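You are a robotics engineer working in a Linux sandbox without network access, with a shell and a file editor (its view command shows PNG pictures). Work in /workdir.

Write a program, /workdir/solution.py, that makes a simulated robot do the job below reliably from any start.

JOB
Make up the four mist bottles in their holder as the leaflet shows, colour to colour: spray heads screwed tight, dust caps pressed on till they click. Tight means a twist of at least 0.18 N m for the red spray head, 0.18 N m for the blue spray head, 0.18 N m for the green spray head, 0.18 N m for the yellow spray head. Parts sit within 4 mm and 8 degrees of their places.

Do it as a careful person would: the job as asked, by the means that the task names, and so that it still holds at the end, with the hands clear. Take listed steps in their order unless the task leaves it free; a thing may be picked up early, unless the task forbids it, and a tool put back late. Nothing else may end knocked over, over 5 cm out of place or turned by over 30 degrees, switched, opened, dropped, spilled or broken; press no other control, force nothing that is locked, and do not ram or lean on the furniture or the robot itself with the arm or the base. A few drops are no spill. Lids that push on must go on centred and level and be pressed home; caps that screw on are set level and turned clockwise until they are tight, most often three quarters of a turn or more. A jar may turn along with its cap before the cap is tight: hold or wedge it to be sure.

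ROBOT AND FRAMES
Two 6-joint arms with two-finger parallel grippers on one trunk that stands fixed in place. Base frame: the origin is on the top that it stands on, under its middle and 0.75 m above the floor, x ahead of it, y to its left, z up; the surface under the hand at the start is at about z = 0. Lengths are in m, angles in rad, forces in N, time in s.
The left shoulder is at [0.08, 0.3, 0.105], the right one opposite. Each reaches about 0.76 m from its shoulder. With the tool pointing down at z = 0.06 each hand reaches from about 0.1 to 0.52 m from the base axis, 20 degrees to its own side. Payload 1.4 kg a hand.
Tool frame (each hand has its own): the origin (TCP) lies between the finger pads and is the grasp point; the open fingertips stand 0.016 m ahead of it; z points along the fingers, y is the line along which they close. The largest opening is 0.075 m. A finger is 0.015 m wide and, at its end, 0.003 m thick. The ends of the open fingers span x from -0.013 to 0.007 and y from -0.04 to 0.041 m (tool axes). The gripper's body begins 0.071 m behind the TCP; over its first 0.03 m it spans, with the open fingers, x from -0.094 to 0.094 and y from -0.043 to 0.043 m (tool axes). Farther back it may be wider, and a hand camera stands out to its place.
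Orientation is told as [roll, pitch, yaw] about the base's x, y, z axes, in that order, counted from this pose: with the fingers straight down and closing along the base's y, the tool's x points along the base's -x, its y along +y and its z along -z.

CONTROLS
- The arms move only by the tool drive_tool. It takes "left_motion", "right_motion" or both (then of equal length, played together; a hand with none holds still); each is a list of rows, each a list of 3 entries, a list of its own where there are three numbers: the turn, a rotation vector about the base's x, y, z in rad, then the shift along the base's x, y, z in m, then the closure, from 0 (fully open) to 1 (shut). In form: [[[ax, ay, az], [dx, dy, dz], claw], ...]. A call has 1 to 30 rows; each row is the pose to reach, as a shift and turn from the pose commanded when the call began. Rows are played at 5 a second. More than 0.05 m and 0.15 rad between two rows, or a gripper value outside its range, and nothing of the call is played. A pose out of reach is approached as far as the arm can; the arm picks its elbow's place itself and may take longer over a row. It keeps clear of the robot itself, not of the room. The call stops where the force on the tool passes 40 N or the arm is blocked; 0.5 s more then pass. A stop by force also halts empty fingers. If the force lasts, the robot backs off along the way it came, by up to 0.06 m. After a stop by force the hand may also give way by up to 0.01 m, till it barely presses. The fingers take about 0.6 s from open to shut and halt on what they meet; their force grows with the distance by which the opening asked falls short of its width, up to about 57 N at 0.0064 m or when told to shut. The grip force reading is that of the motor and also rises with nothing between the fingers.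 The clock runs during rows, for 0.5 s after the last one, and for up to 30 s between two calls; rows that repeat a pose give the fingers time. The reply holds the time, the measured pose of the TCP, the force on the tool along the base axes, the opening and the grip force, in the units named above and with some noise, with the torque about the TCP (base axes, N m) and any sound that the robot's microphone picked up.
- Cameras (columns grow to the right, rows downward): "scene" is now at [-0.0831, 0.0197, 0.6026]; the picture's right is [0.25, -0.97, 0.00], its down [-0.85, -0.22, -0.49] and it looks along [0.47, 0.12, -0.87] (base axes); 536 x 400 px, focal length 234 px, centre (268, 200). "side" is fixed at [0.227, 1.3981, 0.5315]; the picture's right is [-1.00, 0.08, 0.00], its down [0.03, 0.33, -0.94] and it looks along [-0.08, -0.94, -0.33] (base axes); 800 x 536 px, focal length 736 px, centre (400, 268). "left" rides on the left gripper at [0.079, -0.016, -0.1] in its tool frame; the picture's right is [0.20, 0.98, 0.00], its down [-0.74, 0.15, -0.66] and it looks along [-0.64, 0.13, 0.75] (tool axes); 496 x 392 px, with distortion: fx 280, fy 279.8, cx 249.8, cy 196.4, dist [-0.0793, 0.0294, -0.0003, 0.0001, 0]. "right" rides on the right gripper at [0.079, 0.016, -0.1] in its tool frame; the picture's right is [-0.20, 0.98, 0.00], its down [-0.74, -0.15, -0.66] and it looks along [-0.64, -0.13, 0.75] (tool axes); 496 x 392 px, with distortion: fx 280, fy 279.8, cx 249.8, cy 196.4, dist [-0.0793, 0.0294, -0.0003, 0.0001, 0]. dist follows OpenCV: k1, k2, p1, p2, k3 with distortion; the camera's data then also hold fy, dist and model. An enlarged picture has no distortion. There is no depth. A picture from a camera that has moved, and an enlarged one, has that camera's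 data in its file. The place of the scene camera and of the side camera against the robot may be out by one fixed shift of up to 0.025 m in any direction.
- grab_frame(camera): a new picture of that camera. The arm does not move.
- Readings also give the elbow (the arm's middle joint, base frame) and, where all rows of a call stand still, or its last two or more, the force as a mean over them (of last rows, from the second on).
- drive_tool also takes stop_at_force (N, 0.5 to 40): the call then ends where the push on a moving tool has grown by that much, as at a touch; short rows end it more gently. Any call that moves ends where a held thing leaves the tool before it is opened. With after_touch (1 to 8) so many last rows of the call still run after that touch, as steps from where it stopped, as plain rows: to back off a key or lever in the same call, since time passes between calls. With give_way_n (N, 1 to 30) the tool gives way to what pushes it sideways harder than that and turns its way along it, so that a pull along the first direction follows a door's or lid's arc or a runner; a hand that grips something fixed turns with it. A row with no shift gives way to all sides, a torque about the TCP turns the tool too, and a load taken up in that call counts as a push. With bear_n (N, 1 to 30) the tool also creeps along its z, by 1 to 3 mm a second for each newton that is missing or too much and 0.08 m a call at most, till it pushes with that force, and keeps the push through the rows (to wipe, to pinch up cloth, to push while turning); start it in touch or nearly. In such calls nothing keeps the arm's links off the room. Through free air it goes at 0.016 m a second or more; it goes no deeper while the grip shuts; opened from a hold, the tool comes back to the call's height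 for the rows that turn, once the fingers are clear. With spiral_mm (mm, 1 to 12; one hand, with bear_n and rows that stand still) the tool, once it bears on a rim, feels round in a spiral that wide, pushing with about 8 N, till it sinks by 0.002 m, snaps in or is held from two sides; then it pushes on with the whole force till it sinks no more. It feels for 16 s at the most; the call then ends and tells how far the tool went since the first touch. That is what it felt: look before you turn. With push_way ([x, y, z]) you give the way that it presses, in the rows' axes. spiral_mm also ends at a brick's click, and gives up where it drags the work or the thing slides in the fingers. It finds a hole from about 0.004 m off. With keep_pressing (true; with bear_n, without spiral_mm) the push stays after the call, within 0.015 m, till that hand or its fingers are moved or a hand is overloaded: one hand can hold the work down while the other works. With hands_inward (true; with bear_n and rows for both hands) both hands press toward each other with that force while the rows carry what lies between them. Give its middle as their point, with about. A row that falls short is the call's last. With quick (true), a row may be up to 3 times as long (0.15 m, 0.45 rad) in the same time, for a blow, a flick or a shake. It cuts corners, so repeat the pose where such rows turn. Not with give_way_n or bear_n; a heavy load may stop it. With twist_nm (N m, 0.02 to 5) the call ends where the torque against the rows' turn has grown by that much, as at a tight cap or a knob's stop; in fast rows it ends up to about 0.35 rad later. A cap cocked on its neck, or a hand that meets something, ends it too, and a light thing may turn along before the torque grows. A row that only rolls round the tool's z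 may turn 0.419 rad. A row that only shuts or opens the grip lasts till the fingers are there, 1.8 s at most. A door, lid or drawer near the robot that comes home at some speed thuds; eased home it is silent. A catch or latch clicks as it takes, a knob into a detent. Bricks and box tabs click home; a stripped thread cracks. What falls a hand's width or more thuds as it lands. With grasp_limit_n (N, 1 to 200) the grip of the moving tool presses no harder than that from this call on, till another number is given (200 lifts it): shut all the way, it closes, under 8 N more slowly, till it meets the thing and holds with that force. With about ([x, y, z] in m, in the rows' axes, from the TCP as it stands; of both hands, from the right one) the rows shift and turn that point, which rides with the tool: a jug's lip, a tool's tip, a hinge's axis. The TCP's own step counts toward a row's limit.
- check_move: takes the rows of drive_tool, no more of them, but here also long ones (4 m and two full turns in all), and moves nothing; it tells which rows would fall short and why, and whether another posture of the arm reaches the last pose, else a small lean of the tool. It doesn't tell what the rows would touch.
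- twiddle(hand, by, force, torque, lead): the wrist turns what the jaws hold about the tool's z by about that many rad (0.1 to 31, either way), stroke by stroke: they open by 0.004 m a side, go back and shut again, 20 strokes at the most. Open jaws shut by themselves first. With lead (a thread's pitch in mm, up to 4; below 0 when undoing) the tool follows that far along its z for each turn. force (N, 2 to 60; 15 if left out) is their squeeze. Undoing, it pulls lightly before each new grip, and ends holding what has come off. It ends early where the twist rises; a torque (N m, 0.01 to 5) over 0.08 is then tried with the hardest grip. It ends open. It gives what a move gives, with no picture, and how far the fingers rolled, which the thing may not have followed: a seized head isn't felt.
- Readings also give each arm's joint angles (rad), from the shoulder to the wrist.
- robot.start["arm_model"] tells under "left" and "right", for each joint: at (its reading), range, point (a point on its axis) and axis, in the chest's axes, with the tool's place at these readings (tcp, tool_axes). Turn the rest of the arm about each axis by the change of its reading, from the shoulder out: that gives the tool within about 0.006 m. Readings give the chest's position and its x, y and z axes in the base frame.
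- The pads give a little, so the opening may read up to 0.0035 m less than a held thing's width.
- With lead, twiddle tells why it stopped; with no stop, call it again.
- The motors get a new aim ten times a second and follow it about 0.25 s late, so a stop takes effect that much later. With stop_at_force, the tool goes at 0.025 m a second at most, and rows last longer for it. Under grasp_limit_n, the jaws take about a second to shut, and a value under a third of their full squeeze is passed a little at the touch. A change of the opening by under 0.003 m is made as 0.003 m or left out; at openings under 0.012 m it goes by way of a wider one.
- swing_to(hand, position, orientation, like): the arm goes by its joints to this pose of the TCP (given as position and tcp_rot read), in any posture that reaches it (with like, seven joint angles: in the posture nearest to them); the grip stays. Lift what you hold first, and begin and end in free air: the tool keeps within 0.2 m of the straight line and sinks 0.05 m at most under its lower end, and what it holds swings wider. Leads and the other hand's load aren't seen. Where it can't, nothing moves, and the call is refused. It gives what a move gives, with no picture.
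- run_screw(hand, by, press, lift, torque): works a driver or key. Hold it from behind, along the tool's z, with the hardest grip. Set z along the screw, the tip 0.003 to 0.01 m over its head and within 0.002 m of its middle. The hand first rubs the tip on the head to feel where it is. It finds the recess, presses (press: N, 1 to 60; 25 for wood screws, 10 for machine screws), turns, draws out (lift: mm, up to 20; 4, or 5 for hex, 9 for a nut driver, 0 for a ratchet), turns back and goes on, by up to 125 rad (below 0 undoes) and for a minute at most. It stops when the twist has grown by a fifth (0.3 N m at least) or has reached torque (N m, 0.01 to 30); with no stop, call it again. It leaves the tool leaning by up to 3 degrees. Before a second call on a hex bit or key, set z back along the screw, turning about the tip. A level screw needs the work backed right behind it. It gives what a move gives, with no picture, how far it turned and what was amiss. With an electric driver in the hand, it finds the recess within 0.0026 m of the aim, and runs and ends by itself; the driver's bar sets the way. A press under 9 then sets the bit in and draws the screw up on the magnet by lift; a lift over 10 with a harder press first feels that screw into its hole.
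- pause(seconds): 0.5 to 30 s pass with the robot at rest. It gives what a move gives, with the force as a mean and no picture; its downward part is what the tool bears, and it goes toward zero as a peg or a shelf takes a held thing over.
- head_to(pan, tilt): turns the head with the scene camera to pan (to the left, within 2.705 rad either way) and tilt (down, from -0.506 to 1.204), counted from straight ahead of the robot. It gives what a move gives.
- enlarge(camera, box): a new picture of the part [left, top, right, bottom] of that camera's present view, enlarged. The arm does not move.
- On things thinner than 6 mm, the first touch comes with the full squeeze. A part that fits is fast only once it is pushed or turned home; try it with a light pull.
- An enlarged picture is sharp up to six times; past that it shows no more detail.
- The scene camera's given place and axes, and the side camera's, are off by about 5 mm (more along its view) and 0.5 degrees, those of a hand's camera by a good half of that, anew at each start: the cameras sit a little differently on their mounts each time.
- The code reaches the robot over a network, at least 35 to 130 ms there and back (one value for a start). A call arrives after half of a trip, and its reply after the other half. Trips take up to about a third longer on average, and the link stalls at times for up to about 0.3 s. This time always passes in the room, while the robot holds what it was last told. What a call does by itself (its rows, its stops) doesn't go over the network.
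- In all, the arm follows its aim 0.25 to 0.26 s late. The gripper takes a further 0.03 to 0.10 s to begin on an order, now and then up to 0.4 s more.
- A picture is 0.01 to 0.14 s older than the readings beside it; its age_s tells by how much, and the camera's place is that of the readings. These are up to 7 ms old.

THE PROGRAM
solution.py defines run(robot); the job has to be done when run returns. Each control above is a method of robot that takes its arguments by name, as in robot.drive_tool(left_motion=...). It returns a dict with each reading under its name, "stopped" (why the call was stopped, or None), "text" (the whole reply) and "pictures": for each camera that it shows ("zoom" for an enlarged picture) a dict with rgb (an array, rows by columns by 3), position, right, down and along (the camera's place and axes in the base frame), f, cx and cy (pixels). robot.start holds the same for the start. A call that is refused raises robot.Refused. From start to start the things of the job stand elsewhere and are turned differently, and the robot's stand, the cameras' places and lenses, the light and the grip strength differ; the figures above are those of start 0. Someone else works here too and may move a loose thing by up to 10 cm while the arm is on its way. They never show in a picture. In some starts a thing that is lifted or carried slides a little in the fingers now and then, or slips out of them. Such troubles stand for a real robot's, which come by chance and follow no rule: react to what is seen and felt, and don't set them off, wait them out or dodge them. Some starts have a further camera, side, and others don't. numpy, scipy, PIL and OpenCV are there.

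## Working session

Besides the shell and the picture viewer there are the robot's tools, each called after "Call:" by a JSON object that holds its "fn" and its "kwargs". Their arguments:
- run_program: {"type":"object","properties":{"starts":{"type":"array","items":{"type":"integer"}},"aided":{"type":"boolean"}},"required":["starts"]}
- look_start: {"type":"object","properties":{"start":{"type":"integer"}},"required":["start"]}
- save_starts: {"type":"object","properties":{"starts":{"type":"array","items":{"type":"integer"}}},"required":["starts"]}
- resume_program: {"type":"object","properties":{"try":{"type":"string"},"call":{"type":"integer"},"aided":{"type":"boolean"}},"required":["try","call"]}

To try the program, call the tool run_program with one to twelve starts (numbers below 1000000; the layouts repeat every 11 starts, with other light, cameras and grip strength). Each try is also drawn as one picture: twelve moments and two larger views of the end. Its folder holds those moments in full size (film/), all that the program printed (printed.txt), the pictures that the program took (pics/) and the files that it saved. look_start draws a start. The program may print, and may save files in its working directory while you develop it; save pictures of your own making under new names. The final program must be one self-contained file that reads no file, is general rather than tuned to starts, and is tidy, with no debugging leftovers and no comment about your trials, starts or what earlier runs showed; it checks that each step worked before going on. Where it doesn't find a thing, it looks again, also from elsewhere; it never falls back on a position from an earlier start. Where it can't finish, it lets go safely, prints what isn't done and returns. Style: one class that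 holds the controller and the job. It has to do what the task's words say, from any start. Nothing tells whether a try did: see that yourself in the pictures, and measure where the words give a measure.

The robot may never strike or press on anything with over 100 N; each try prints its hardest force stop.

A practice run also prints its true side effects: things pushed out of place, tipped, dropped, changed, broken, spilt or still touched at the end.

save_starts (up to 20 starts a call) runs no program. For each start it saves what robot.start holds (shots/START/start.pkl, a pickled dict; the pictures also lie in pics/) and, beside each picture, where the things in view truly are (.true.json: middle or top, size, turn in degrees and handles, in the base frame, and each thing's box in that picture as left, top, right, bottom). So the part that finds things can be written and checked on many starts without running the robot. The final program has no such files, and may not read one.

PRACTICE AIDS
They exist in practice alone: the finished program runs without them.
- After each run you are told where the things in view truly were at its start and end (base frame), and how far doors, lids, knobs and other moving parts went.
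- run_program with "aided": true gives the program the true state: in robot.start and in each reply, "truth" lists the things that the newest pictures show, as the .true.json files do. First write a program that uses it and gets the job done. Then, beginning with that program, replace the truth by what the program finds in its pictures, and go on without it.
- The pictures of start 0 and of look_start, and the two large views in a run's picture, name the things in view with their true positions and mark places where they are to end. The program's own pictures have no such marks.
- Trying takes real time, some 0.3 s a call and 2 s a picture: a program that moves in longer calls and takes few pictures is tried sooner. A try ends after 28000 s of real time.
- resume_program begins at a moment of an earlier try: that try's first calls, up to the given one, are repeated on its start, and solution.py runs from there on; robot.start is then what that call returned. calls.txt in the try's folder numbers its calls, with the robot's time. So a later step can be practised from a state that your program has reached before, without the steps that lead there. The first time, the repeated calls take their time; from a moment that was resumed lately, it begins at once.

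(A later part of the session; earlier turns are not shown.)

```bash
cd /workdir; cat src/b_vision.py
```

```text
# ---------------------------------------------------------------- pictures

HUES = {"red": (0, 14), "blue": (218, 12), "green": (132, 22), "yellow": (43, 10)}    # middle, half width
PALEST = {"red": 0.35, "blue": 0.36, "green": 0.3, "yellow": 0.47}
BORDER = 48


def white_balance(rgb):
    pixels = rgb.reshape(-1, 3).astype(np.float32)
    top = pixels.max(1)
    greyish = (top > np.percentile(top, 45)) & (np.ptp(pixels, axis=1) < 0.36 * top)
    return 150 / np.median(pixels[greyish] if greyish.sum() > 500 else pixels + 1, axis=0)


def camera_pose(picture):
    axes = np.array([picture["right"], picture["down"], picture["along"]]).T
    return pose(picture["position"], Rotation.from_matrix(axes).as_matrix())


def project(view, points):
    local = (points - view.pose[:3, 3]) @ view.pose[:3, :3]
    return local[..., :2] / np.maximum(local[..., 2:], 1e-3) * view.f + view.centre


def in_frame(view, pixels, border=3):
    return ((pixels > border) & (pixels < np.array(view.rgb.shape[1::-1]) - 1 - border)).all(-1)


def on_level(view, pixels, height):
    """Where the rays through these pixels meet a level plane."""
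    rays = np.c_[(np.atleast_2d(pixels) - view.centre) / view.f, np.ones(len(np.atleast_2d(pixels)))]
    rays = rays @ view.pose[:3, :3].T
    return view.pose[:3, 3] + rays * (height - view.pose[2, 3]) / np.minimum(rays[:, 2:], -1e-3)


def sample(image, pixels):
    flat = pixels.astype(np.float32).reshape(-1, pixels.shape[-2], 2)
    values = cv2.remap(image, flat, None, cv2.INTER_LINEAR, borderMode=cv2.BORDER_REPLICATE)
    return values.reshape(pixels.shape[:-1] + image.shape[2:])


def layer(view, colour=None):
    """How much of a colour each pixel holds, or its brightness."""
    if colour not in view.layers:
        if colour is None:
            view.layers[colour] = view.rgb.mean(2)
        else:
            hue, saturation, value = cv2.split(cv2.cvtColor(view.rgb, cv2.COLOR_RGB2HSV))
            off = abs((hue - HUES[colour][0] + 180) % 360 - 180) - HUES[colour][1]
            view.layers[colour] = saturation * value * np.clip(1 - off / 12, 0, 1)
    return view.layers[colour]


def colour_mask(view, colour):
    return layer(view, colour) > PALEST[colour] * (view.rgb.max(2) + 10)


def slopes(view, colour, tone, shrink):
    """The picture's gradient at a coarser scale, saturating at unit length, with a blank border."""
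    key = (colour if tone == TINT else None, tone, shrink)
    if key not in view.layers:
        image = cv2.resize(layer(view, key[0]), None, fx=1 / shrink, fy=1 / shrink, interpolation=cv2.INTER_AREA)
        image = cv2.GaussianBlur(image, (0, 0), 0.9)
        slope = np.array([cv2.Sobel(image, -1, *order, scale=1 / 8) for order in ((1, 0), (0, 1))])
        slope /= np.sqrt((slope ** 2).sum(0) + (6, 5, 2)[tone] ** 2)
        view.layers[key] = np.pad(slope, [(0, 0), (BORDER, BORDER), (BORDER, BORDER)])
    return view.layers[key]


def pierce(planes, eye, targets):
    """For each target and convex solid, the share of the way from the eye at which the ray enters."""
    rates = np.tensordot(targets - eye, planes[..., :3], (1, 2))
    crossings = -(planes[..., :3] @ eye + planes[..., 3]) / np.where(rates == 0, 1e-12, rates)
    enter = np.where(rates < 0, crossings, -np.inf).max(-1)
    leave = np.where(rates >= 0, crossings, np.inf).min(-1)
    return np.where((enter < leave) & (enter > 0), enter, np.inf)


def outline(view, form, frame, screens):
    """The rows of a shape's edges that should show in this view, with `screens` in the way."""
    eye = inverse(frame)[:3] @ view.pose[:, 3]
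    edges = form.edges
    sight = unit(eye - edges[:, :3])
    facing = (edges[:, 6:9] * sight).sum(1), (edges[:, 9:12] * sight).sum(1)
    edges = edges[np.where(edges[:, 16] > 0, facing[0] > 0.25, facing[0] * facing[1] < 0)]
    edges = edges[in_frame(view, project(view, carry(frame, edges[:, :3])))]
    points, marked = edges[:, :3], edges[:, 16] > 0
    across = unit(np.cross(edges[:, 3:6], points - eye))
    across *= np.sign((across * edges[:, 12:15]).sum(1, keepdims=True))
    shown = np.linalg.norm(np.cross(edges[:, 3:6], unit(points - eye)), axis=1) > 0.15
    probes = np.where(marked[:, None], points + 0.0005 * edges[:, 6:9], points + 0.0004 * across)
    shown &= pierce(form.planes, eye, probes).min(1) > np.where(marked, 1, 10)
    if len(screens):
        for side in (-0.001, 0.001):
            probes = carry(frame, points + np.where(marked[:, None], 3.5 * side * edges[:, 12:15] + 0.0005 * edges[:, 6:9],
                                                    side * across + 0.004 * unit(eye - points)))
            shown &= pierce(screens, view.pose[:3, 3], probes).min(1) > 1
    return edges[shown]


def trace(view, edges, frame):
    """Pixels of edge points, their outward normals, and how a step of the frame moves them."""
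    points = carry(frame, edges[:, :3])
    pixels = project(view, points)
    along, outward = (project(view, carry(frame, edges[:, :3] + 1e-4 * edges[:, k:k + 3])) - pixels for k in (3, 12))
    normals = unit(along[:, ::-1] * (1, -1))
    normals *= np.sign((normals * outward).sum(1, keepdims=True))
    local = (points - view.pose[:3, 3]) @ view.pose[:3, :3]
    pull = np.c_[normals, -(normals * local[:, :2]).sum(1) / local[:, 2]] * view.f / local[:, 2:]
    pull = pull @ view.pose[:3, :3].T
    return pixels, normals, np.hstack([pull, np.cross(points - frame[:3, 3], pull)])


def best_shift(view, colour, edges, pixels, normals, spread, shrink):
    """The shift in pixels that lays an outline best on the picture, and its score from 0 to 1."""
    reach = np.minimum(np.ceil(3 * np.sqrt(np.diag(spread)) / shrink), BORDER - 4).astype(int) + 1
    shifts = np.stack(np.meshgrid(*(np.arange(-r, r + 1) for r in reach)), axis=-1)
    score = np.zeros(shifts.shape[:2], np.float32)
    weights = np.where(edges[:, 15] == TINT, 2, 1).astype(np.float32)
    for tone in np.unique(edges[:, 15]).astype(int):
        chosen = edges[:, 15] == tone
        columns, rows = (np.round((pixels[chosen] + 0.5) / shrink - 0.5).astype(int) + BORDER - reach).T
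        dx, dy = (np.lib.stride_tricks.sliding_window_view(field, score.shape)[rows, columns]
                  for field in slopes(view, colour, tone, shrink))
        nx, ny = normals[chosen].T.astype(np.float32)[..., None, None]
        agree = nx * dx + ny * dy
        if tone == PLAIN:
            agree = agree ** 2 - (nx * dy - ny * dx) ** 2
        else:
            agree *= abs(agree) * (-1 if tone == TINT else 1)
        score += np.tensordot(weights[chosen] / weights.sum(), agree, 1)
    odds = np.einsum("ijk,kl,ijl->ij", shifts, np.linalg.inv(spread / shrink ** 2 + np.eye(2)), shifts)
    best = np.unravel_index(np.argmax(score - 0.012 * odds), score.shape)
    return shifts[best] * shrink, float(score[best])


def find_edges(view, colour, edges, pixels, normals, reach):
    """Offsets along the normals to the likeliest edges within reach, and how clear each is."""
    span = math.ceil(reach.max()) + 1
    steps = np.arange(-span - 1, span + 2)
    lines = pixels[:, None] + steps[:, None] * normals[:, None]
    lines = np.stack([lines + k * normals[:, None, ::-1] * (1, -1) for k in (-2, -1, 0, 1, 2)])
    change = np.gradient(sample(view.rgb, lines).mean(0), axis=1)[:, 1:-1]
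    strength = np.sqrt((change ** 2).mean(2))
    tones = edges[:, 15:16]
    if (tones == TINT).any():
        fading = -np.gradient(sample(layer(view, colour), lines).mean(0), axis=1)[:, 1:-1].clip(None, 0)
        strength = np.where(tones == TINT, 0.7 * fading + strength * np.clip(fading / 4, 0.15, 0.7), strength)
    strength = np.where(tones == DARK, change.mean(2).clip(0), strength)
    before, middle, after = strength[:, :-2], strength[:, 1:-1], strength[:, 2:]
    offsets = steps[2:-2] + (after - before) / np.maximum(2 * (2 * middle - before - after), 1e-6)
    clarity = np.where((middle >= before) & (middle > after), 1 - np.exp(-(middle / view.grain[tones.astype(int)]) ** 2), 0)
    appeal = clarity * middle ** 0.5 * np.exp(-2 * (offsets / reach[:, None]) ** 2)
    pick = np.arange(len(pixels)), appeal.argmax(1)
    return np.where(appeal[pick] > 0, offsets[pick], 0), np.where(appeal[pick] > 0, clarity[pick], 0)


def rough_fit(view, colour, edges, frame, doubt):
    """Tries shifts, and turns where they matter; gives a step, its score and the doubt left."""
    edges = edges[::len(edges) // 120 + 1]
    middle = carry(frame, edges[:, :3]).mean(0)
    drift = np.array([project(view, middle + 1e-4 * axis) - project(view, middle) for axis in np.eye(3)]).T / 1e-4
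    drift = drift @ lever(middle - frame[:3, 3])[:3]
    spread = drift @ doubt @ drift.T + np.eye(2) * 0.25
    gain = doubt @ drift.T @ np.linalg.inv(spread)
    rest = doubt - gain @ drift @ doubt
    pull = trace(view, edges, frame)[2]
    sizes, ways = np.linalg.eigh(pull @ rest @ pull.T / len(pull))
    sizes = np.sqrt(sizes.clip(1e-9))
    way = rest @ pull.T @ ways[:, -1] / sizes[-1] / math.sqrt(len(pull))
    shrink = int(np.clip(max(math.sqrt(np.diag(spread).max()) / 14, sizes[-1] / 3, sizes[-2] / 1.2), 1, 8))
    count = min(int(2.4 * sizes[-1] / shrink), 7)
    tries = []
    for share in np.linspace(-2.6, 2.6, 2 * count + 1) if count > 1 else [0]:
        pixels, normals, _ = trace(view, edges, nudged(frame, share * way))
        inside = in_frame(view, pixels)
        if inside.sum() >= 5:
            shift, score = best_shift(view, colour, edges[inside], pixels[inside], normals[inside], spread, shrink)
            tries.append((score * inside.mean() - 0.012 * share ** 2, share * way + gain @ shift))
    score, step = max(tries, key=lambda each: each[0], default=(0, np.zeros(6)))
    return step, score, rest - np.outer(way, way) * (1 - (1.3 / count) ** 2 if count > 1 else 0), shrink


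def fit(view, form, colour, frame, doubt, screens):
    """Fits a shape to a view, starting from a frame whose error has the covariance `doubt`."""
    edges = outline(view, form, frame, screens)
    if len(edges) < 10:
        return None
    scale = view.f / max((carry(frame, edges[:, :3]).mean(0) - view.pose[:3, 3]) @ view.pose[:3, 2], 0.02)
    step, _, rest, shrink = rough_fit(view, colour, edges, frame, doubt)
    bias, prior = 0.0, np.linalg.inv(doubt + 1e-10 * np.eye(6))
    noise = math.hypot(0.45, 0.00012 * scale)
    for round_ in range(7):
        if round_ in (0, 3):
            edges = outline(view, form, nudged(frame, step), screens)
            if len(edges) < 10:
                return None
        pixels, normals, pull = trace(view, edges, nudged(frame, step))
        loose = np.sqrt(np.einsum("ni,ij,nj->n", pull, rest, pull).clip(0))
        width = 1.5 * noise + np.minimum(loose + shrink, 8) * 0.5 ** round_
        offsets, clarity = find_edges(view, colour, edges, pixels, normals, 2 * width + 1)
        pull = np.c_[pull, edges[:, 16] == 0]
        misses = offsets - bias * pull[:, 6]
        weights = clarity / (1 + (misses / width) ** 2) ** 2 * min(1, 40 / len(edges)) / noise ** 2
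        information = (pull.T * weights) @ pull + np.diag([0] * 6 + [1 / (0.6 * noise) ** 2])
        evidence = (pull.T * weights) @ (offsets + pull[:, :6] @ step)
        solution = np.linalg.solve(information + np.pad(prior, (0, 1)), evidence)
        step, bias = solution[:6], solution[6]
    share = information[:6, 6] / information[6, 6]
    good = clarity * np.exp(-0.5 * (misses / (2 * noise)) ** 2)
    information, evidence = information[:6, :6] - np.outer(share, information[6, :6]), evidence[:6] - share * evidence[6]
    nod = lever(-0.12 * frame[:3, 2])[:, 3:] @ unit(np.cross(frame[:3, 2], frame[:3, 3] - view.pose[:3, 3]))
    temper = np.linalg.inv(np.eye(6) + information @ (np.diag(FIT_FLOOR ** 2) + np.outer(nod, nod) * form.slender))
    return Record(frame=nudged(frame, step), step=step, edges=edges, misses=misses, good=good, scale=scale,
                  quality=float(np.average(good, weights=np.where(edges[:, 15] == TINT, 2, 1))),
                  surprise=float(step @ prior @ step), evidence=temper @ evidence, information=temper @ information)


def bar(start, end, count, brightness):
    return np.c_[np.linspace(start, end, count) / 1000, np.full(count, brightness)]


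# Points on the large things, in mm, with their brightness against one another.
PATTERNS = {
    "holder": np.vstack([bar((-114, y, 39), (114, y, 39), 4, -1) for y in (-10, 0, 10)]
                        + [bar((-148, 0, 39), (148, 0, 39), 5, 0)] * 2
                        + [bar((-148, y, 39), (148, y, 39), 9, 0) for y in (-29, 29)]
                        + [bar((-150, y, 20), (150, y, 20), 6, 1) for y in (-65, 65)]
                        + [bar((-190, 0, 20), (190, 0, 20), 2, 1)] * 2),
    "rack": np.vstack([bar((-72, y, 129), (72, y, 129), 4, 1) for y in (-4, 0, 4)]
                      + [bar((-92, y, 127), (92, y, 127), 5, 0) for y in (-9, 0, 9)]),
    "leaflet": np.vstack([bar((-195, 0, 287), (-15, 0, 287), 6, 0.5), bar((30, 0, 287), (195, 0, 287), 5, 1),
                          bar((-195, 0, 237), (195, 0, 237), 9, 1), bar((-185, 0, 192), (-125, 0, 192), 4, 0),
                          bar((-85, 0, 172), (185, 0, 172), 7, 0.5), bar((-195, 0, 147), (195, 0, 147), 9, 1),
                          bar((65, 0, 100), (195, 0, 100), 4, 1), bar((60, 0, 62), (190, 0, 62), 9, 0.1),
                          bar((-80, 0, 45), (30, 0, 45), 6, 0), bar((-195, 0, 14), (195, 0, 14), 9, 1)]),
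}
CELLS = {"holder": 0.008, "rack": 0.006, "leaflet": 0.012}


def scan(view, pattern, rest, cell, keep=3):
    """The places on the table where a pattern of light and dark matches best."""
    points, wanted = carry(rest, pattern[:, :3]), unit(pattern[:, 3] - pattern[:, 3].mean())
    rim = math.ceil(np.linalg.norm(points[:, :2], axis=1).max() / cell)
    xs, ys = (np.arange(round(a / cell) - rim, round(b / cell) + rim) * cell for a, b in ((-0.15, 0.8), (-0.9, 0.9)))
    image = np.log(cv2.GaussianBlur(layer(view), (0, 0), max(0.6, 0.5 * cell * view.f)) + 15)
    levels = {}
    for height in np.unique(points[:, 2]):
        pixels = project(view, np.stack(np.broadcast_arrays(xs[:, None], ys, height), axis=-1))
        levels[height] = np.where(in_frame(view, pixels), sample(image, pixels), np.float32(math.log(160)))
    size, peaks = (len(xs) - 2 * rim, len(ys) - 2 * rim), []
    for yaw in np.linspace(0, math.tau, round(math.tau * rim / 1.5), endpoint=False):
        offsets = np.round(carry(turn(2, yaw), points)[:, :2] / cell).astype(int) + rim
        values = np.array([levels[z][i:i + size[0], j:j + size[1]] for (i, j), z in zip(offsets, points[:, 2])])
        match = np.tensordot(wanted.astype(np.float32), values, 1) / np.sqrt(len(values) * (values.var(0) + 0.15 ** 2))
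        i, j = np.unravel_index(match.argmax(), size)
        peaks.append((match[i, j], pose((xs[i + rim], ys[j + rim], 0)) @ turn(2, yaw) @ rest))
    found = []
    for match, frame in sorted(peaks, key=lambda peak: -peak[0]):
        if len(found) < keep and all(np.linalg.norm(frame[:3, 3] - other[:3, 3]) > 0.03 for _, other in found):
            found.append((match, frame))
    return found


def blobs(view, colour, least):
    """The patches of a colour, largest first, as arrays of pixels."""
    count, labels, stats, _ = cv2.connectedComponentsWithStats(colour_mask(view, colour).astype(np.uint8))
    order = [index for index in np.argsort(-stats[:, 4]) if index and stats[index, 4] >= least]
    return [np.argwhere(labels == index)[:, ::-1].astype(float) for index in order]


def silhouette(view, form, frame, border=0):
    mask = np.zeros(view.rgb.shape[:2], np.uint8)
    for piece in form.solids:
        points = carry(frame, piece.corners)
        if ((points - view.pose[:3, 3]) @ view.pose[:3, 2]).min() > 0.02:
            hull = cv2.convexHull(np.round(project(view, points) * 4).astype(np.int32))
            cv2.fillConvexPoly(mask, hull, 1, shift=2)
            if border >= 1:
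                cv2.polylines(mask, [hull], True, 1, int(2 * min(border, 40)), shift=2)
    return mask > 0


def unhidden(view, points, screens):
    return in_frame(view, project(view, points)) & (pierce(screens, view.pose[:3, 3], points).min(1, initial=2) > 1)


def coverage(view, kind, colour, result, patch, screens):
    """How well a fitted part and a patch of its colour cover one another, from 0 to 1."""
    mask = silhouette(view, LABEL if kind == "bottle" else SHAPES[kind], result.frame, 1 + 0.001 * result.scale)
    inside = mask[tuple(patch.astype(int).T[::-1])].mean()
    if kind == "bottle":
        return inside * min(1, (colour_mask(view, colour)[mask].sum() / max(mask.sum(), 1) / 0.16) ** 0.5)
    points = carry(result.frame, np.vstack([piece.skin[::9] * (0.7, 0.7, 0.9) for piece in SHAPES[kind].solids]))
    pixels = project(view, points[unhidden(view, points, screens)])
    filled = colour_mask(view, colour)[tuple(pixels.round().astype(int).T[::-1])]
    return inside ** 3 * min(1, filled.sum() / max(len(filled), len(points) / 2) / 0.9)


def bore_hint(view, frame, screens):
    """Above zero where a cap's shading says that its open end is at the frame's origin."""
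    for sign, height in ((1, 0.0), (-1, 0.03)):
        sight = view.pose[:3, 3] - frame[:3, 3] - height * frame[:3, 2]
        facing = -sign * unit(sight) @ frame[:3, 2]
        scale = facing * view.f / np.linalg.norm(sight)
        rings = carry(frame, np.vstack([AROUND * r for r in (0.002, 0.005, 0.007, 0.0085, 0.0109)]) + height * Z)
        if facing > 0.25 and scale > 350 and unhidden(view, rings[:-FACETS], screens).all():
            disc, rim = np.split(project(view, rings), [-FACETS])
            low, high = np.percentile(sample(cv2.GaussianBlur(view.rgb, (0, 0), 0.0006 * scale), disc).max(1), [10, 90])
            shade = 2 - low / high - low / np.median(sample(view.rgb, rim).max(1))
            return sign * facing * np.clip(4 * (shade - 0.5), -1, 1)
    return 0.0


def label_hint(view, frame, screens):
    """Above zero where the holder's labels say that its holes run in the order of the colours."""
    for sign, guess in ((1, frame), (-1, frame @ FLIPS["holder"])):
        sight = view.pose[:3, 3] - guess[:3, 3] + 0.036 * guess[:3, 1]
        facing = -unit(sight) @ guess[:3, 1]
        if facing * view.f / np.linalg.norm(sight) > 120:
            votes = []
            for colour, hole in zip(COLOURS, HOLES):
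                points = carry(guess, hole + list(itertools.product((-0.027, -0.01, 0.01, 0.027), (-0.0365,),
                                                                    (0.012, 0.018, 0.025))))
                if unhidden(view, points, screens).all():
                    pixels = project(view, points)
                    tint = sample(layer(view, colour), pixels) / (sample(view.rgb, pixels).max(1) + 10)
                    votes.append(1 if np.percentile(tint, 65) > 0.17 else -1)
            return sign * facing * sum(votes) / 2
    return 0.0


HINTS = {"cap": bore_hint, "holder": label_hint}
```

```bash
cd /workdir/src; wc -l *; cat a_head.py a2_const.py
```

```text
    78 a2_const.py
   263 a_head.py
   132 b2_plan.py
   335 b_vision.py
   168 c_est.py
   216 d_see.py
   211 e_plan.py
    96 f_move.py
   122 g_job.py
   354 h_ops.py
     4 y_run.py
   176 z_log.py
  2155 total
"""Makes up four mist bottles in their holder: bottles, dip tubes, spray heads, dust caps.

One Kalman filter holds the errors of both arms and of the cameras together with the pose of
every thing.  It is fed by fitting the outlines of the things to enlarged pictures.  Grips and
paths are chosen with the arms' own kinematics and a model of what stands on the table.
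Poses are 4 x 4 matrices; a round part has its z along its axis, from its foot or open end up.
"""
import contextlib
import functools
import itertools
import math
from types import SimpleNamespace as Record

import cv2
import numpy as np
from scipy.sparse.csgraph import dijkstra
from scipy.spatial import ConvexHull
from scipy.spatial.transform import Rotation

X, Y, Z = np.eye(3)


# ---------------------------------------------------------------- poses

def pose(place=(0, 0, 0), axes=np.eye(3)):
    place, axes = np.asarray(place, float), np.asarray(axes, float)
    result = np.zeros(np.broadcast_shapes(place.shape[:-1], axes.shape[:-2]) + (4, 4))
    result[..., :3, :3], result[..., :3, 3], result[..., 3, 3] = axes, place, 1
    return result


def turn(axis, angle):
    """Rotation about the x (0), y (1) or z (2) axis by one angle or many."""
    result = pose(np.zeros(np.shape(angle) + (3,)))
    i, j = (axis + 1) % 3, (axis + 2) % 3
    result[..., i, i] = result[..., j, j] = np.cos(angle)
    result[..., j, i], result[..., i, j] = np.sin(angle), -np.sin(angle)
    return result


def inverse(frame):
    back = np.swapaxes(frame[..., :3, :3], -1, -2)
    return pose(-(back @ frame[..., :3, 3:])[..., 0], back)


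def carry(frame, points):
    return points @ np.swapaxes(frame[..., :3, :3], -1, -2) + frame[..., None, :3, 3]


def nudged(frame, step):
    """The frame shifted by step[:3] and turned about its own origin by step[3:]."""
    return pose(frame[:3, 3] + step[:3], Rotation.from_rotvec(step[3:]).as_matrix() @ frame[:3, :3])


def between(start, end):
    """The step that nudges start into end."""
    spin = Rotation.from_matrix(end[:3, :3] @ start[:3, :3].T).as_rotvec()
    return np.r_[end[:3, 3] - start[:3, 3], spin]


def unit(vectors):
    return vectors / (np.linalg.norm(vectors, axis=-1, keepdims=True) + 1e-12)


def lever(arm):
    """Maps a small shift and turn at one point to that at a point `arm` away."""
    result = np.eye(6)
    result[:3, 3:] = np.cross(arm, np.eye(3))
    return result


def twice(axes):
    return np.kron(np.eye(2), axes)


def heading(vector):
    return math.atan2(vector[1], vector[0])


def angle_between(a, b):
    return math.acos(np.clip(unit(a) @ unit(b), -1, 1))


# ---------------------------------------------------------------- the arms

DOWN = turn(1, math.pi)
AXES = (2, 1, 1, 1, 0, 2)
LINKS = pose([(0, 0, 0), (0.02, 0, 0), (0, 0, 0.264), (-0.06, 0, 0.245), (0, 0, 0.074), (0, 0, 0)])
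TOOL = pose((0.044, 0, 0.1663))
UPPER_ARM, FOREARM, FOREARM_BEND = 0.264, math.hypot(0.06, 0.245), math.atan2(0.06, 0.245)
LOWEST = np.array([-2.58, -1.536, 0.035, -1.536, -1.536, -2.06])
HIGHEST = np.array([2.58, 2.06, 3.054, 1.536, 1.536, 2.06])
STIFFNESS = np.array([80, 80, 80, 10, 10, 10])
BACKLASH = np.array([0.001, 0.004, 0.0035, 0.003, 0.002, 0.001])    # by which friction holds a joint behind its aim
MASSES = ((1, 1.5, (0, 0, 0.132)), (2, 1.0, (-0.03, 0, 0.122)), (3, 0.45, (0, 0, 0.037)),
          (3, 0.35, (0, 0, 0.074)), (5, 0.7, (0.005, 0, 0.07)))
CAMERA_MOUNTS = {"left": nudged(pose(), np.array([0.0786, -0.0163, -0.0996, -0.5995, -0.4882, 1.3039])),
                 "right": nudged(pose(), np.array([0.0786, 0.0163, -0.0996, -0.5154, -0.6323, 1.6898]))}


def link_frames(base, joints):
    """Frames of the six links and of the tool, for one set of joint angles or many."""
    joints = np.asarray(joints, float)
    frames = [base]
    for index, axis in enumerate(AXES):
        frames.append(frames[-1] @ LINKS[index] @ turn(axis, joints[..., index]))
    return np.stack(frames[1:] + [frames[-1] @ TOOL], axis=-3)


def tool_pose(base, joints):
    return link_frames(base, joints)[..., 6, :, :]


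def solve_joints(base, tool):
    """Elbow-up joint angles for tool poses; not a number where the arm is too short."""
    tool = inverse(base) @ tool
    x, y, z = np.moveaxis((tool @ inverse(TOOL))[..., :3, 3], -1, 0)
    swing = np.arctan2(y, x)
    wrist = turn(2, -swing) @ tool
    pitch = (np.arctan2(wrist[..., 0, 2], wrist[..., 2, 2]) + math.pi / 2) % math.tau - math.pi / 2
    out, up = np.hypot(x, y) - 0.02 - 0.074 * np.sin(pitch), z - 0.074 * np.cos(pitch)
    cosine = (out ** 2 + up ** 2 - UPPER_ARM ** 2 - FOREARM ** 2) / (2 * UPPER_ARM * FOREARM)
    bend = np.arccos(np.where(abs(cosine) <= 1, cosine, np.nan))
    shoulder = np.arctan2(out, up) - np.arctan2(FOREARM * np.sin(bend), UPPER_ARM + FOREARM * cosine)
    elbow = bend + FOREARM_BEND
    return np.stack([swing, shoulder, elbow, pitch - shoulder - elbow,
                     np.arcsin(np.clip(-wrist[..., 1, 2], -1, 1)),
                     np.arctan2(wrist[..., 1, 0], wrist[..., 1, 1])], axis=-1)


def joint_room(joints):
    """Angle left to the nearest joint limit, a stretched elbow or a wrist over the arm's base."""
    shoulder, elbow, pitch = np.moveaxis(np.cumsum(joints[..., 1:4], axis=-1), -1, 0)
    out = 0.02 + UPPER_ARM * np.sin(shoulder) + FOREARM * np.sin(elbow - FOREARM_BEND)
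    room = np.minimum(joints - LOWEST, HIGHEST - joints).min(axis=-1)
    room = np.minimum(room, (joints[..., 2] - FOREARM_BEND - 0.25) / 2)
    return np.nan_to_num(np.minimum(room, (out + 0.074 * np.sin(pitch) - 0.055) * 5), nan=-1)


def joint_axes(frames):
    return np.stack([frames[..., index, :3, axis] for index, axis in enumerate(AXES)], axis=-2)


def jacobian(frames, point):
    axes = joint_axes(frames)
    return np.hstack([np.cross(axes, point - frames[:6, :3, 3]), axes]).T


def weight_torques(frames):
    axes, torques = joint_axes(frames), np.zeros(frames.shape[:-3] + (6,))
    for link, mass, centre in MASSES:
        reach = carry(frames[..., link, :, :], np.array([centre])) - frames[..., :link + 1, :3, 3]
        torques[..., :link + 1] += (np.cross(reach, -9.81 * mass * Z) * axes[..., :link + 1, :]).sum(-1)
    return torques


# ---------------------------------------------------------------- shapes

TINT, DARK, PLAIN = range(3)    # inside an edge: the thing's colour, darker, or just different
FACETS = 32
AROUND = np.c_[turn(2, np.arange(FACETS) * math.tau / FACETS)[:, :3, 0]]


def spaced(a, b, step):
    count = max(1, round(np.linalg.norm(b - a) / step))
    return a + np.outer((np.arange(count) + 0.5) / count, b - a)


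def edge_rows(points, along, face, other_face, outward, tone, marked):
    columns = [np.broadcast_to(column, points.shape) for column in (points, along, face, other_face, outward)]
    return np.hstack(columns + [np.tile([tone, marked], (len(points), 1))])


def solid(corners, tone=None, step=0.01, taper=np.nan):
    """A convex piece: its planes, bounds, skin points and edges.  Only round ones have a taper."""
    corners = np.asarray(corners, float)
    hull = ConvexHull(corners)
    edges, skin = [np.zeros((0, 17))], [corners]
    for face, (triangle, neighbours) in enumerate(zip(hull.simplices, hull.neighbors)):
        for index, other in enumerate(neighbours):
            a, b = corners[np.delete(triangle, index)]
            normals = hull.equations[[face, other], :3]
            if tone is not None and face < other and normals[0] @ normals[1] < 0.9999:
                edges.append(edge_rows(spaced(a, b, step), unit(b - a), *normals, unit(normals.sum(0)), tone, 0))
        a, b, c = corners[triangle]
        count = math.ceil(max(np.linalg.norm([b - a, c - a, c - b], axis=1)) / step * 1.5)
        mix = np.array([(i, j) for i in range(count + 1) for j in range(count + 1 - i)]) / count
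        skin.append(a + mix @ [b - a, c - a])
    skin = np.vstack(skin)
    skin = skin[np.unique(np.round(skin / step), axis=0, return_index=True)[1]]
    planes = hull.equations[np.unique(hull.equations.round(5) + 0.0, axis=0, return_index=True)[1]]
    return Record(planes=np.resize(planes, (FACETS + 2, 4)), edges=np.vstack(edges), taper=taper,
                  corners=corners, skin=np.vstack([corners, skin]) if np.isnan(taper) else skin,
                  middle=(corners.max(0) + corners.min(0)) / 2, half=np.ptp(corners, axis=0) / 2)


def block(xs, ys, zs, tone=None, step=0.01):
    return solid(list(itertools.product(xs, ys, zs)), tone, step)


def lathe(spans, tone=None, step=0.01, centre=(0, 0, 0)):
    """Solids of revolution from spans (lower z, lower radius, upper z, upper radius) in mm."""
    return [solid(np.vstack([AROUND * r0 + z0 * Z, AROUND * r1 + z1 * Z]) / 1000 + centre, tone, step,
                  (r1 - r0) / (z1 - z0)) for z0, r0, z1, r1 in spans]


def ring(centre, radius, face, outward, tone):
    """A drawn circle on a face; face and outward are given as (radial, axial)."""
    face, outward = (radial * AROUND + axial * Z for radial, axial in (face, outward))
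    return edge_rows(centre + radius * AROUND, np.cross(Z, AROUND), face, face, outward, tone, 1)


def shape(solids, marks=(), slender=False):
    """Of a slender shape, one view does not tell how far it leans toward the camera."""
    low = np.min([each.middle - each.half for each in solids], axis=0)
    high = np.max([each.middle + each.half for each in solids], axis=0)
    return Record(solids=solids, slender=slender, planes=np.array([each.planes for each in solids]),
                  edges=np.vstack([each.edges for each in solids] + list(marks)),
                  middle=(low + high) / 2, radius=np.linalg.norm(high - low) / 2,
                  corners=np.array(list(itertools.product(*zip(low, high)))))


COLOURS = ("red", "blue", "green", "yellow")    # the holder's holes in the leaflet's order
HOLES = np.outer(np.arange(4) - 1.5, 0.076 * X)
SLOTS = np.outer(np.arange(4) - 1.5, 0.048 * X)
HOLDER_TOP, RACK_TOP = 0.0384, 0.127
SHAPES = {
    "bottle": shape(
        lathe([(0, 19.4, 3.6, 23), (3.6, 23, 104, 23), (104, 23, 110.8, 21.2), (110.8, 21.2, 121, 10.4),
               (121, 10.4, 123, 10.4), (123, 11, 135, 11)], PLAIN, 0.005),
        [ring(0.1016 * Z, 0.0232, (1, 0), (0, 1), TINT), ring(0.042 * Z, 0.0232, (1, 0), (0, -1), TINT),
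         ring(0.135 * Z, 0.00845, (0, 1), (1, 0), DARK)]),
    "tube": shape(
        lathe([(0, 2, 104.7, 2)], PLAIN, 0.004)
        + lathe([(104.7, 3.6, 110.3, 6.3), (110.3, 6.3, 116, 6.8), (116, 10.5, 117.7, 10.5), (117.7, 4.9, 131.6, 4.9)],
                PLAIN, 0.003), slender=True),
    "head": shape(lathe([(0, 15, 16.3, 15), (16.3, 15, 17.9, 13.4), (17.9, 9.2, 25.5, 9.2), (25.5, 8.1, 43.8, 6.9)],
                        TINT, 0.0025)),
    "cap": shape(lathe([(0, 11.6, 29.3, 11.6), (29.3, 11.6, 30.2, 10.7)], TINT, 0.0025)),
    "holder": shape(
        [block((-0.156, 0.156), (-0.036, 0.036), (0, HOLDER_TOP), DARK)],
        [ring(hole + HOLDER_TOP * Z, 0.02455, (0, 1), (1, 0), DARK) for hole in HOLES]),
    "rack": shape(
        [block((-0.1, 0.1), (-0.03, 0.03), (0, 0.0053), DARK),
         block((-0.1, 0.1), (-0.0158, 0.0158), (RACK_TOP - 0.005, RACK_TOP), DARK)]
        + [block((0.0942 * end, 0.1 * end), (-0.0155, 0.0155), (0, RACK_TOP), DARK) for end in (-1, 1)]),
    "leaflet": shape([block((-0.2115, 0.2115), (0, 0.002), (0, 0.303), PLAIN, 0.015)]),
}

# Sections of a finger from its tip to its root, in mm: z, x of its back edge, y of its inner and outer face.
FINGER = ((15.4, -4.8, 0, 2.8), (4.5, -14.4, 0, 4.7), (-9.8, -27.3, 0.6, 7.25), (-18.2, -35, 1.2, 10),
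          (-42, -56.6, 2.7, 20.1), (-55, -94, 3, 33), (-71, -94, 3, 33))


def finger(side, gap=0.0, steps=(0.004, 0.007, 0.009, 0.012, 0.018, 0.018)):
    sections = [np.array(list(itertools.product((back, 5.9), (side * inner, side * outer), (z,)))) / 1000
                + side * gap / 2 * Y for z, back, inner, outer in FINGER]
    return [solid(np.vstack([a, b]), DARK, step) for a, b, step in zip(sections, sections[1:], steps)]


FINGERS = {side: shape(finger(side)) for side in (-1, 1)}
SHAPES["jaws"] = shape(finger(-1, 0.075, [0.003] * 4) + finger(1, 0.075, [0.003] * 4))
SHAPES["jaws"].edges = SHAPES["jaws"].edges[SHAPES["jaws"].edges[:, 2] > -0.041]
PALM = shape([block((-0.094, 0.008), (-0.046, 0.046), (-0.09, -0.071), step=0.018)]
             + lathe([(-140, 32, -90, 32), (-200, 40, -140, 40)], step=0.02, centre=(-0.044, 0, 0)))
HAND_CAMERAS = {side: shape([block((0.074, 0.1), (-0.018 * side - 0.013, -0.018 * side + 0.013), (-0.122, -0.096)),
                             solid(list(itertools.product((-0.02,), (-0.008, 0.008), (-0.15, -0.13)))
                                   + list(itertools.product((0.078,), (-0.018 * side - 0.005, -0.018 * side + 0.005),
                                                            (-0.122, -0.11))), step=0.015)])
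                for side in (-1, 1)}
LIMBS = ((0, shape(lathe([(-105, 50, 42, 50)], step=0.03))),
         (1, shape([block((-0.035, 0.035), (-0.042, 0.042), (-0.035, 0.3), step=0.03)])),
         (2, shape([block((-0.095, 0.02), (-0.04, 0.04), (-0.02, 0.06), step=0.03),
                    block((-0.095, -0.025), (-0.038, 0.038), (0.06, 0.28), step=0.03)])),
         (3, shape([block((-0.05, 0.035), (-0.04, 0.04), (-0.03, 0.05), step=0.02),
                    block((-0.093, 0.04), (-0.031, 0.031), (0.043, 0.105), step=0.015)])))
FIXTURES = ([(shape(lathe([(0, 46, 70, 46)])), pose()),
             (shape([block((-0.025, 0.025), (-0.022, 0.022), (0, 0.43))]), pose(0.05 * Z) @ turn(1, -0.29))]
            + [(shape([block((-0.036, 0.036), (-0.1, 0.1), (0, 0.006))]), pose((0.06, y, 0))) for y in (-0.3, 0.3)])


FOOT = shape([block((-0.043, 0.043), (-0.108, 0.108), (-0.105, -0.028))])    # round an arm's base, where its hand may not go
OUT_OF_BOUNDS = shape([block((-1, 1.2), (-1.2, 1.2), (-0.2, -0.002), step=1),
                       block((-0.17, -0.02), (-0.07, 0.09), (0.42, 0.7), step=1)])    # the table and the head
EASEL = turn(0, math.radians(-30))
BACKDROP = shape([block((-0.2, 0.2), (0.06, 0.22), (0, 0.1), step=1),
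                  block((-1.2, 1.2), (0.22, 0.3), (0, 0.45), step=1)])    # the leaflet's stand and the wall
SPOTS = np.array(list(itertools.product(np.arange(-0.06, 0.66, 0.04), np.arange(-0.84, 0.85, 0.04), [0.015])))


def arm_shapes(side, gap):
    """An arm's shapes from the fingers back, as (link, shape, frame in that link)."""
    return ([(6, FINGERS[each], pose(each * gap / 2 * Y)) for each in (-1, 1)]
            + [(6, PALM, pose()), (6, HAND_CAMERAS[side], pose())]
            + [(link, form, pose()) for link, form in LIMBS[::-1]])


NAMES = {"bottle": "mist bottle", "tube": "dip tube", "head": "spray head", "cap": "dust cap",
         "holder": "bottle holder", "rack": "tube rack", "leaflet": "leaflet", "jaws": "jaws"}
DRIFT = np.array([0.003, 0.003, 0.003, 0.004, 0.004, 0.004])    # joint errors that change with the posture
SAG = (0, 0.003, 0.005, 0.005, 0.015, 0.005)    # rad of unread bending for each N m
WELL_READ = ((0.14, 0, 0), (0.36, 0, 0), (0.24, 0, 0.1), (0.24, -0.15, -0.05), (0.24, 0.15, -0.05))    # from a shoulder
FIT_FLOOR = np.array([0.0002] * 3 + [0.004] * 3)    # no single fit is trusted beyond this

# The ways in which each kind of thing can rest on the table, with its coloured middle over the origin.
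LYING = turn(1, math.pi / 2)
RESTS = {"bottle": (pose((-0.072, 0, 0.023)) @ LYING, pose()),
         "tube": (pose((-0.1, 0, 0.002)) @ turn(1, math.radians(85.8)),),
         "head": (pose((-0.017, 0, 0.0189)) @ turn(1, math.radians(105.8)), pose()),
         "cap": (pose((-0.015, 0, 0.0116)) @ LYING, pose()),
         "holder": (pose(),), "rack": (pose(),), "leaflet": (EASEL,)}
MIDDLES = {"bottle": 0.072, "tube": 0.1, "head": 0.018, "cap": 0.015}
# These look alike either way round.
FLIPS = {"cap": pose(0.03 * Z) @ turn(0, math.pi), "holder": turn(2, math.pi), "rack": turn(2, math.pi)}
LABEL = shape(lathe([(42, 23, 102, 23)]))
GOOD_FIT = {"head": 0.62, "cap": 0.62, "holder": 0.68, "bottle": 0.55, "rack": 0.66, "tube": 0.55, "leaflet": 0.5}


# Standard errors by which a thing may have moved unnoticed: in the jaws, on the table, on another thing.
SLIP = np.array([0.003, 0.0003, 0.003, 0.012, 0.1, 0.012])
SHOVE = np.array([0.005, 0.005, 0.0008, 0.015, 0.015, 0.12])
PLAY = np.array([0.002, 0.002, 0.003, 0.05, 0.05, 0.01])


def on_table(place, yaw):
    """Standard errors of a thing that rests on the table."""
    return np.array([place, place, 0.0004, 0.008, 0.008, yaw])


def is_upright(frame):
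    return abs(frame[2, 2]) > 0.7


def laid_down(kind, frame):
    """The rest pose on the table that is nearest to a frame."""
    if kind not in MIDDLES:
        return pose(frame[:3, 3] * (1, 1, 0)) @ turn(2, heading(frame[:3, 0])) @ RESTS[kind][0]
    middle = pose((frame[:3, 3] + MIDDLES[kind] * frame[:3, 2]) * (1, 1, 0))
    if is_upright(frame) and kind != "tube":
        return middle @ (FLIPS[kind] if frame[2, 2] < 0 and kind in FLIPS else pose())
    return middle @ turn(2, heading(frame[:3, 2])) @ RESTS[kind][0]
```

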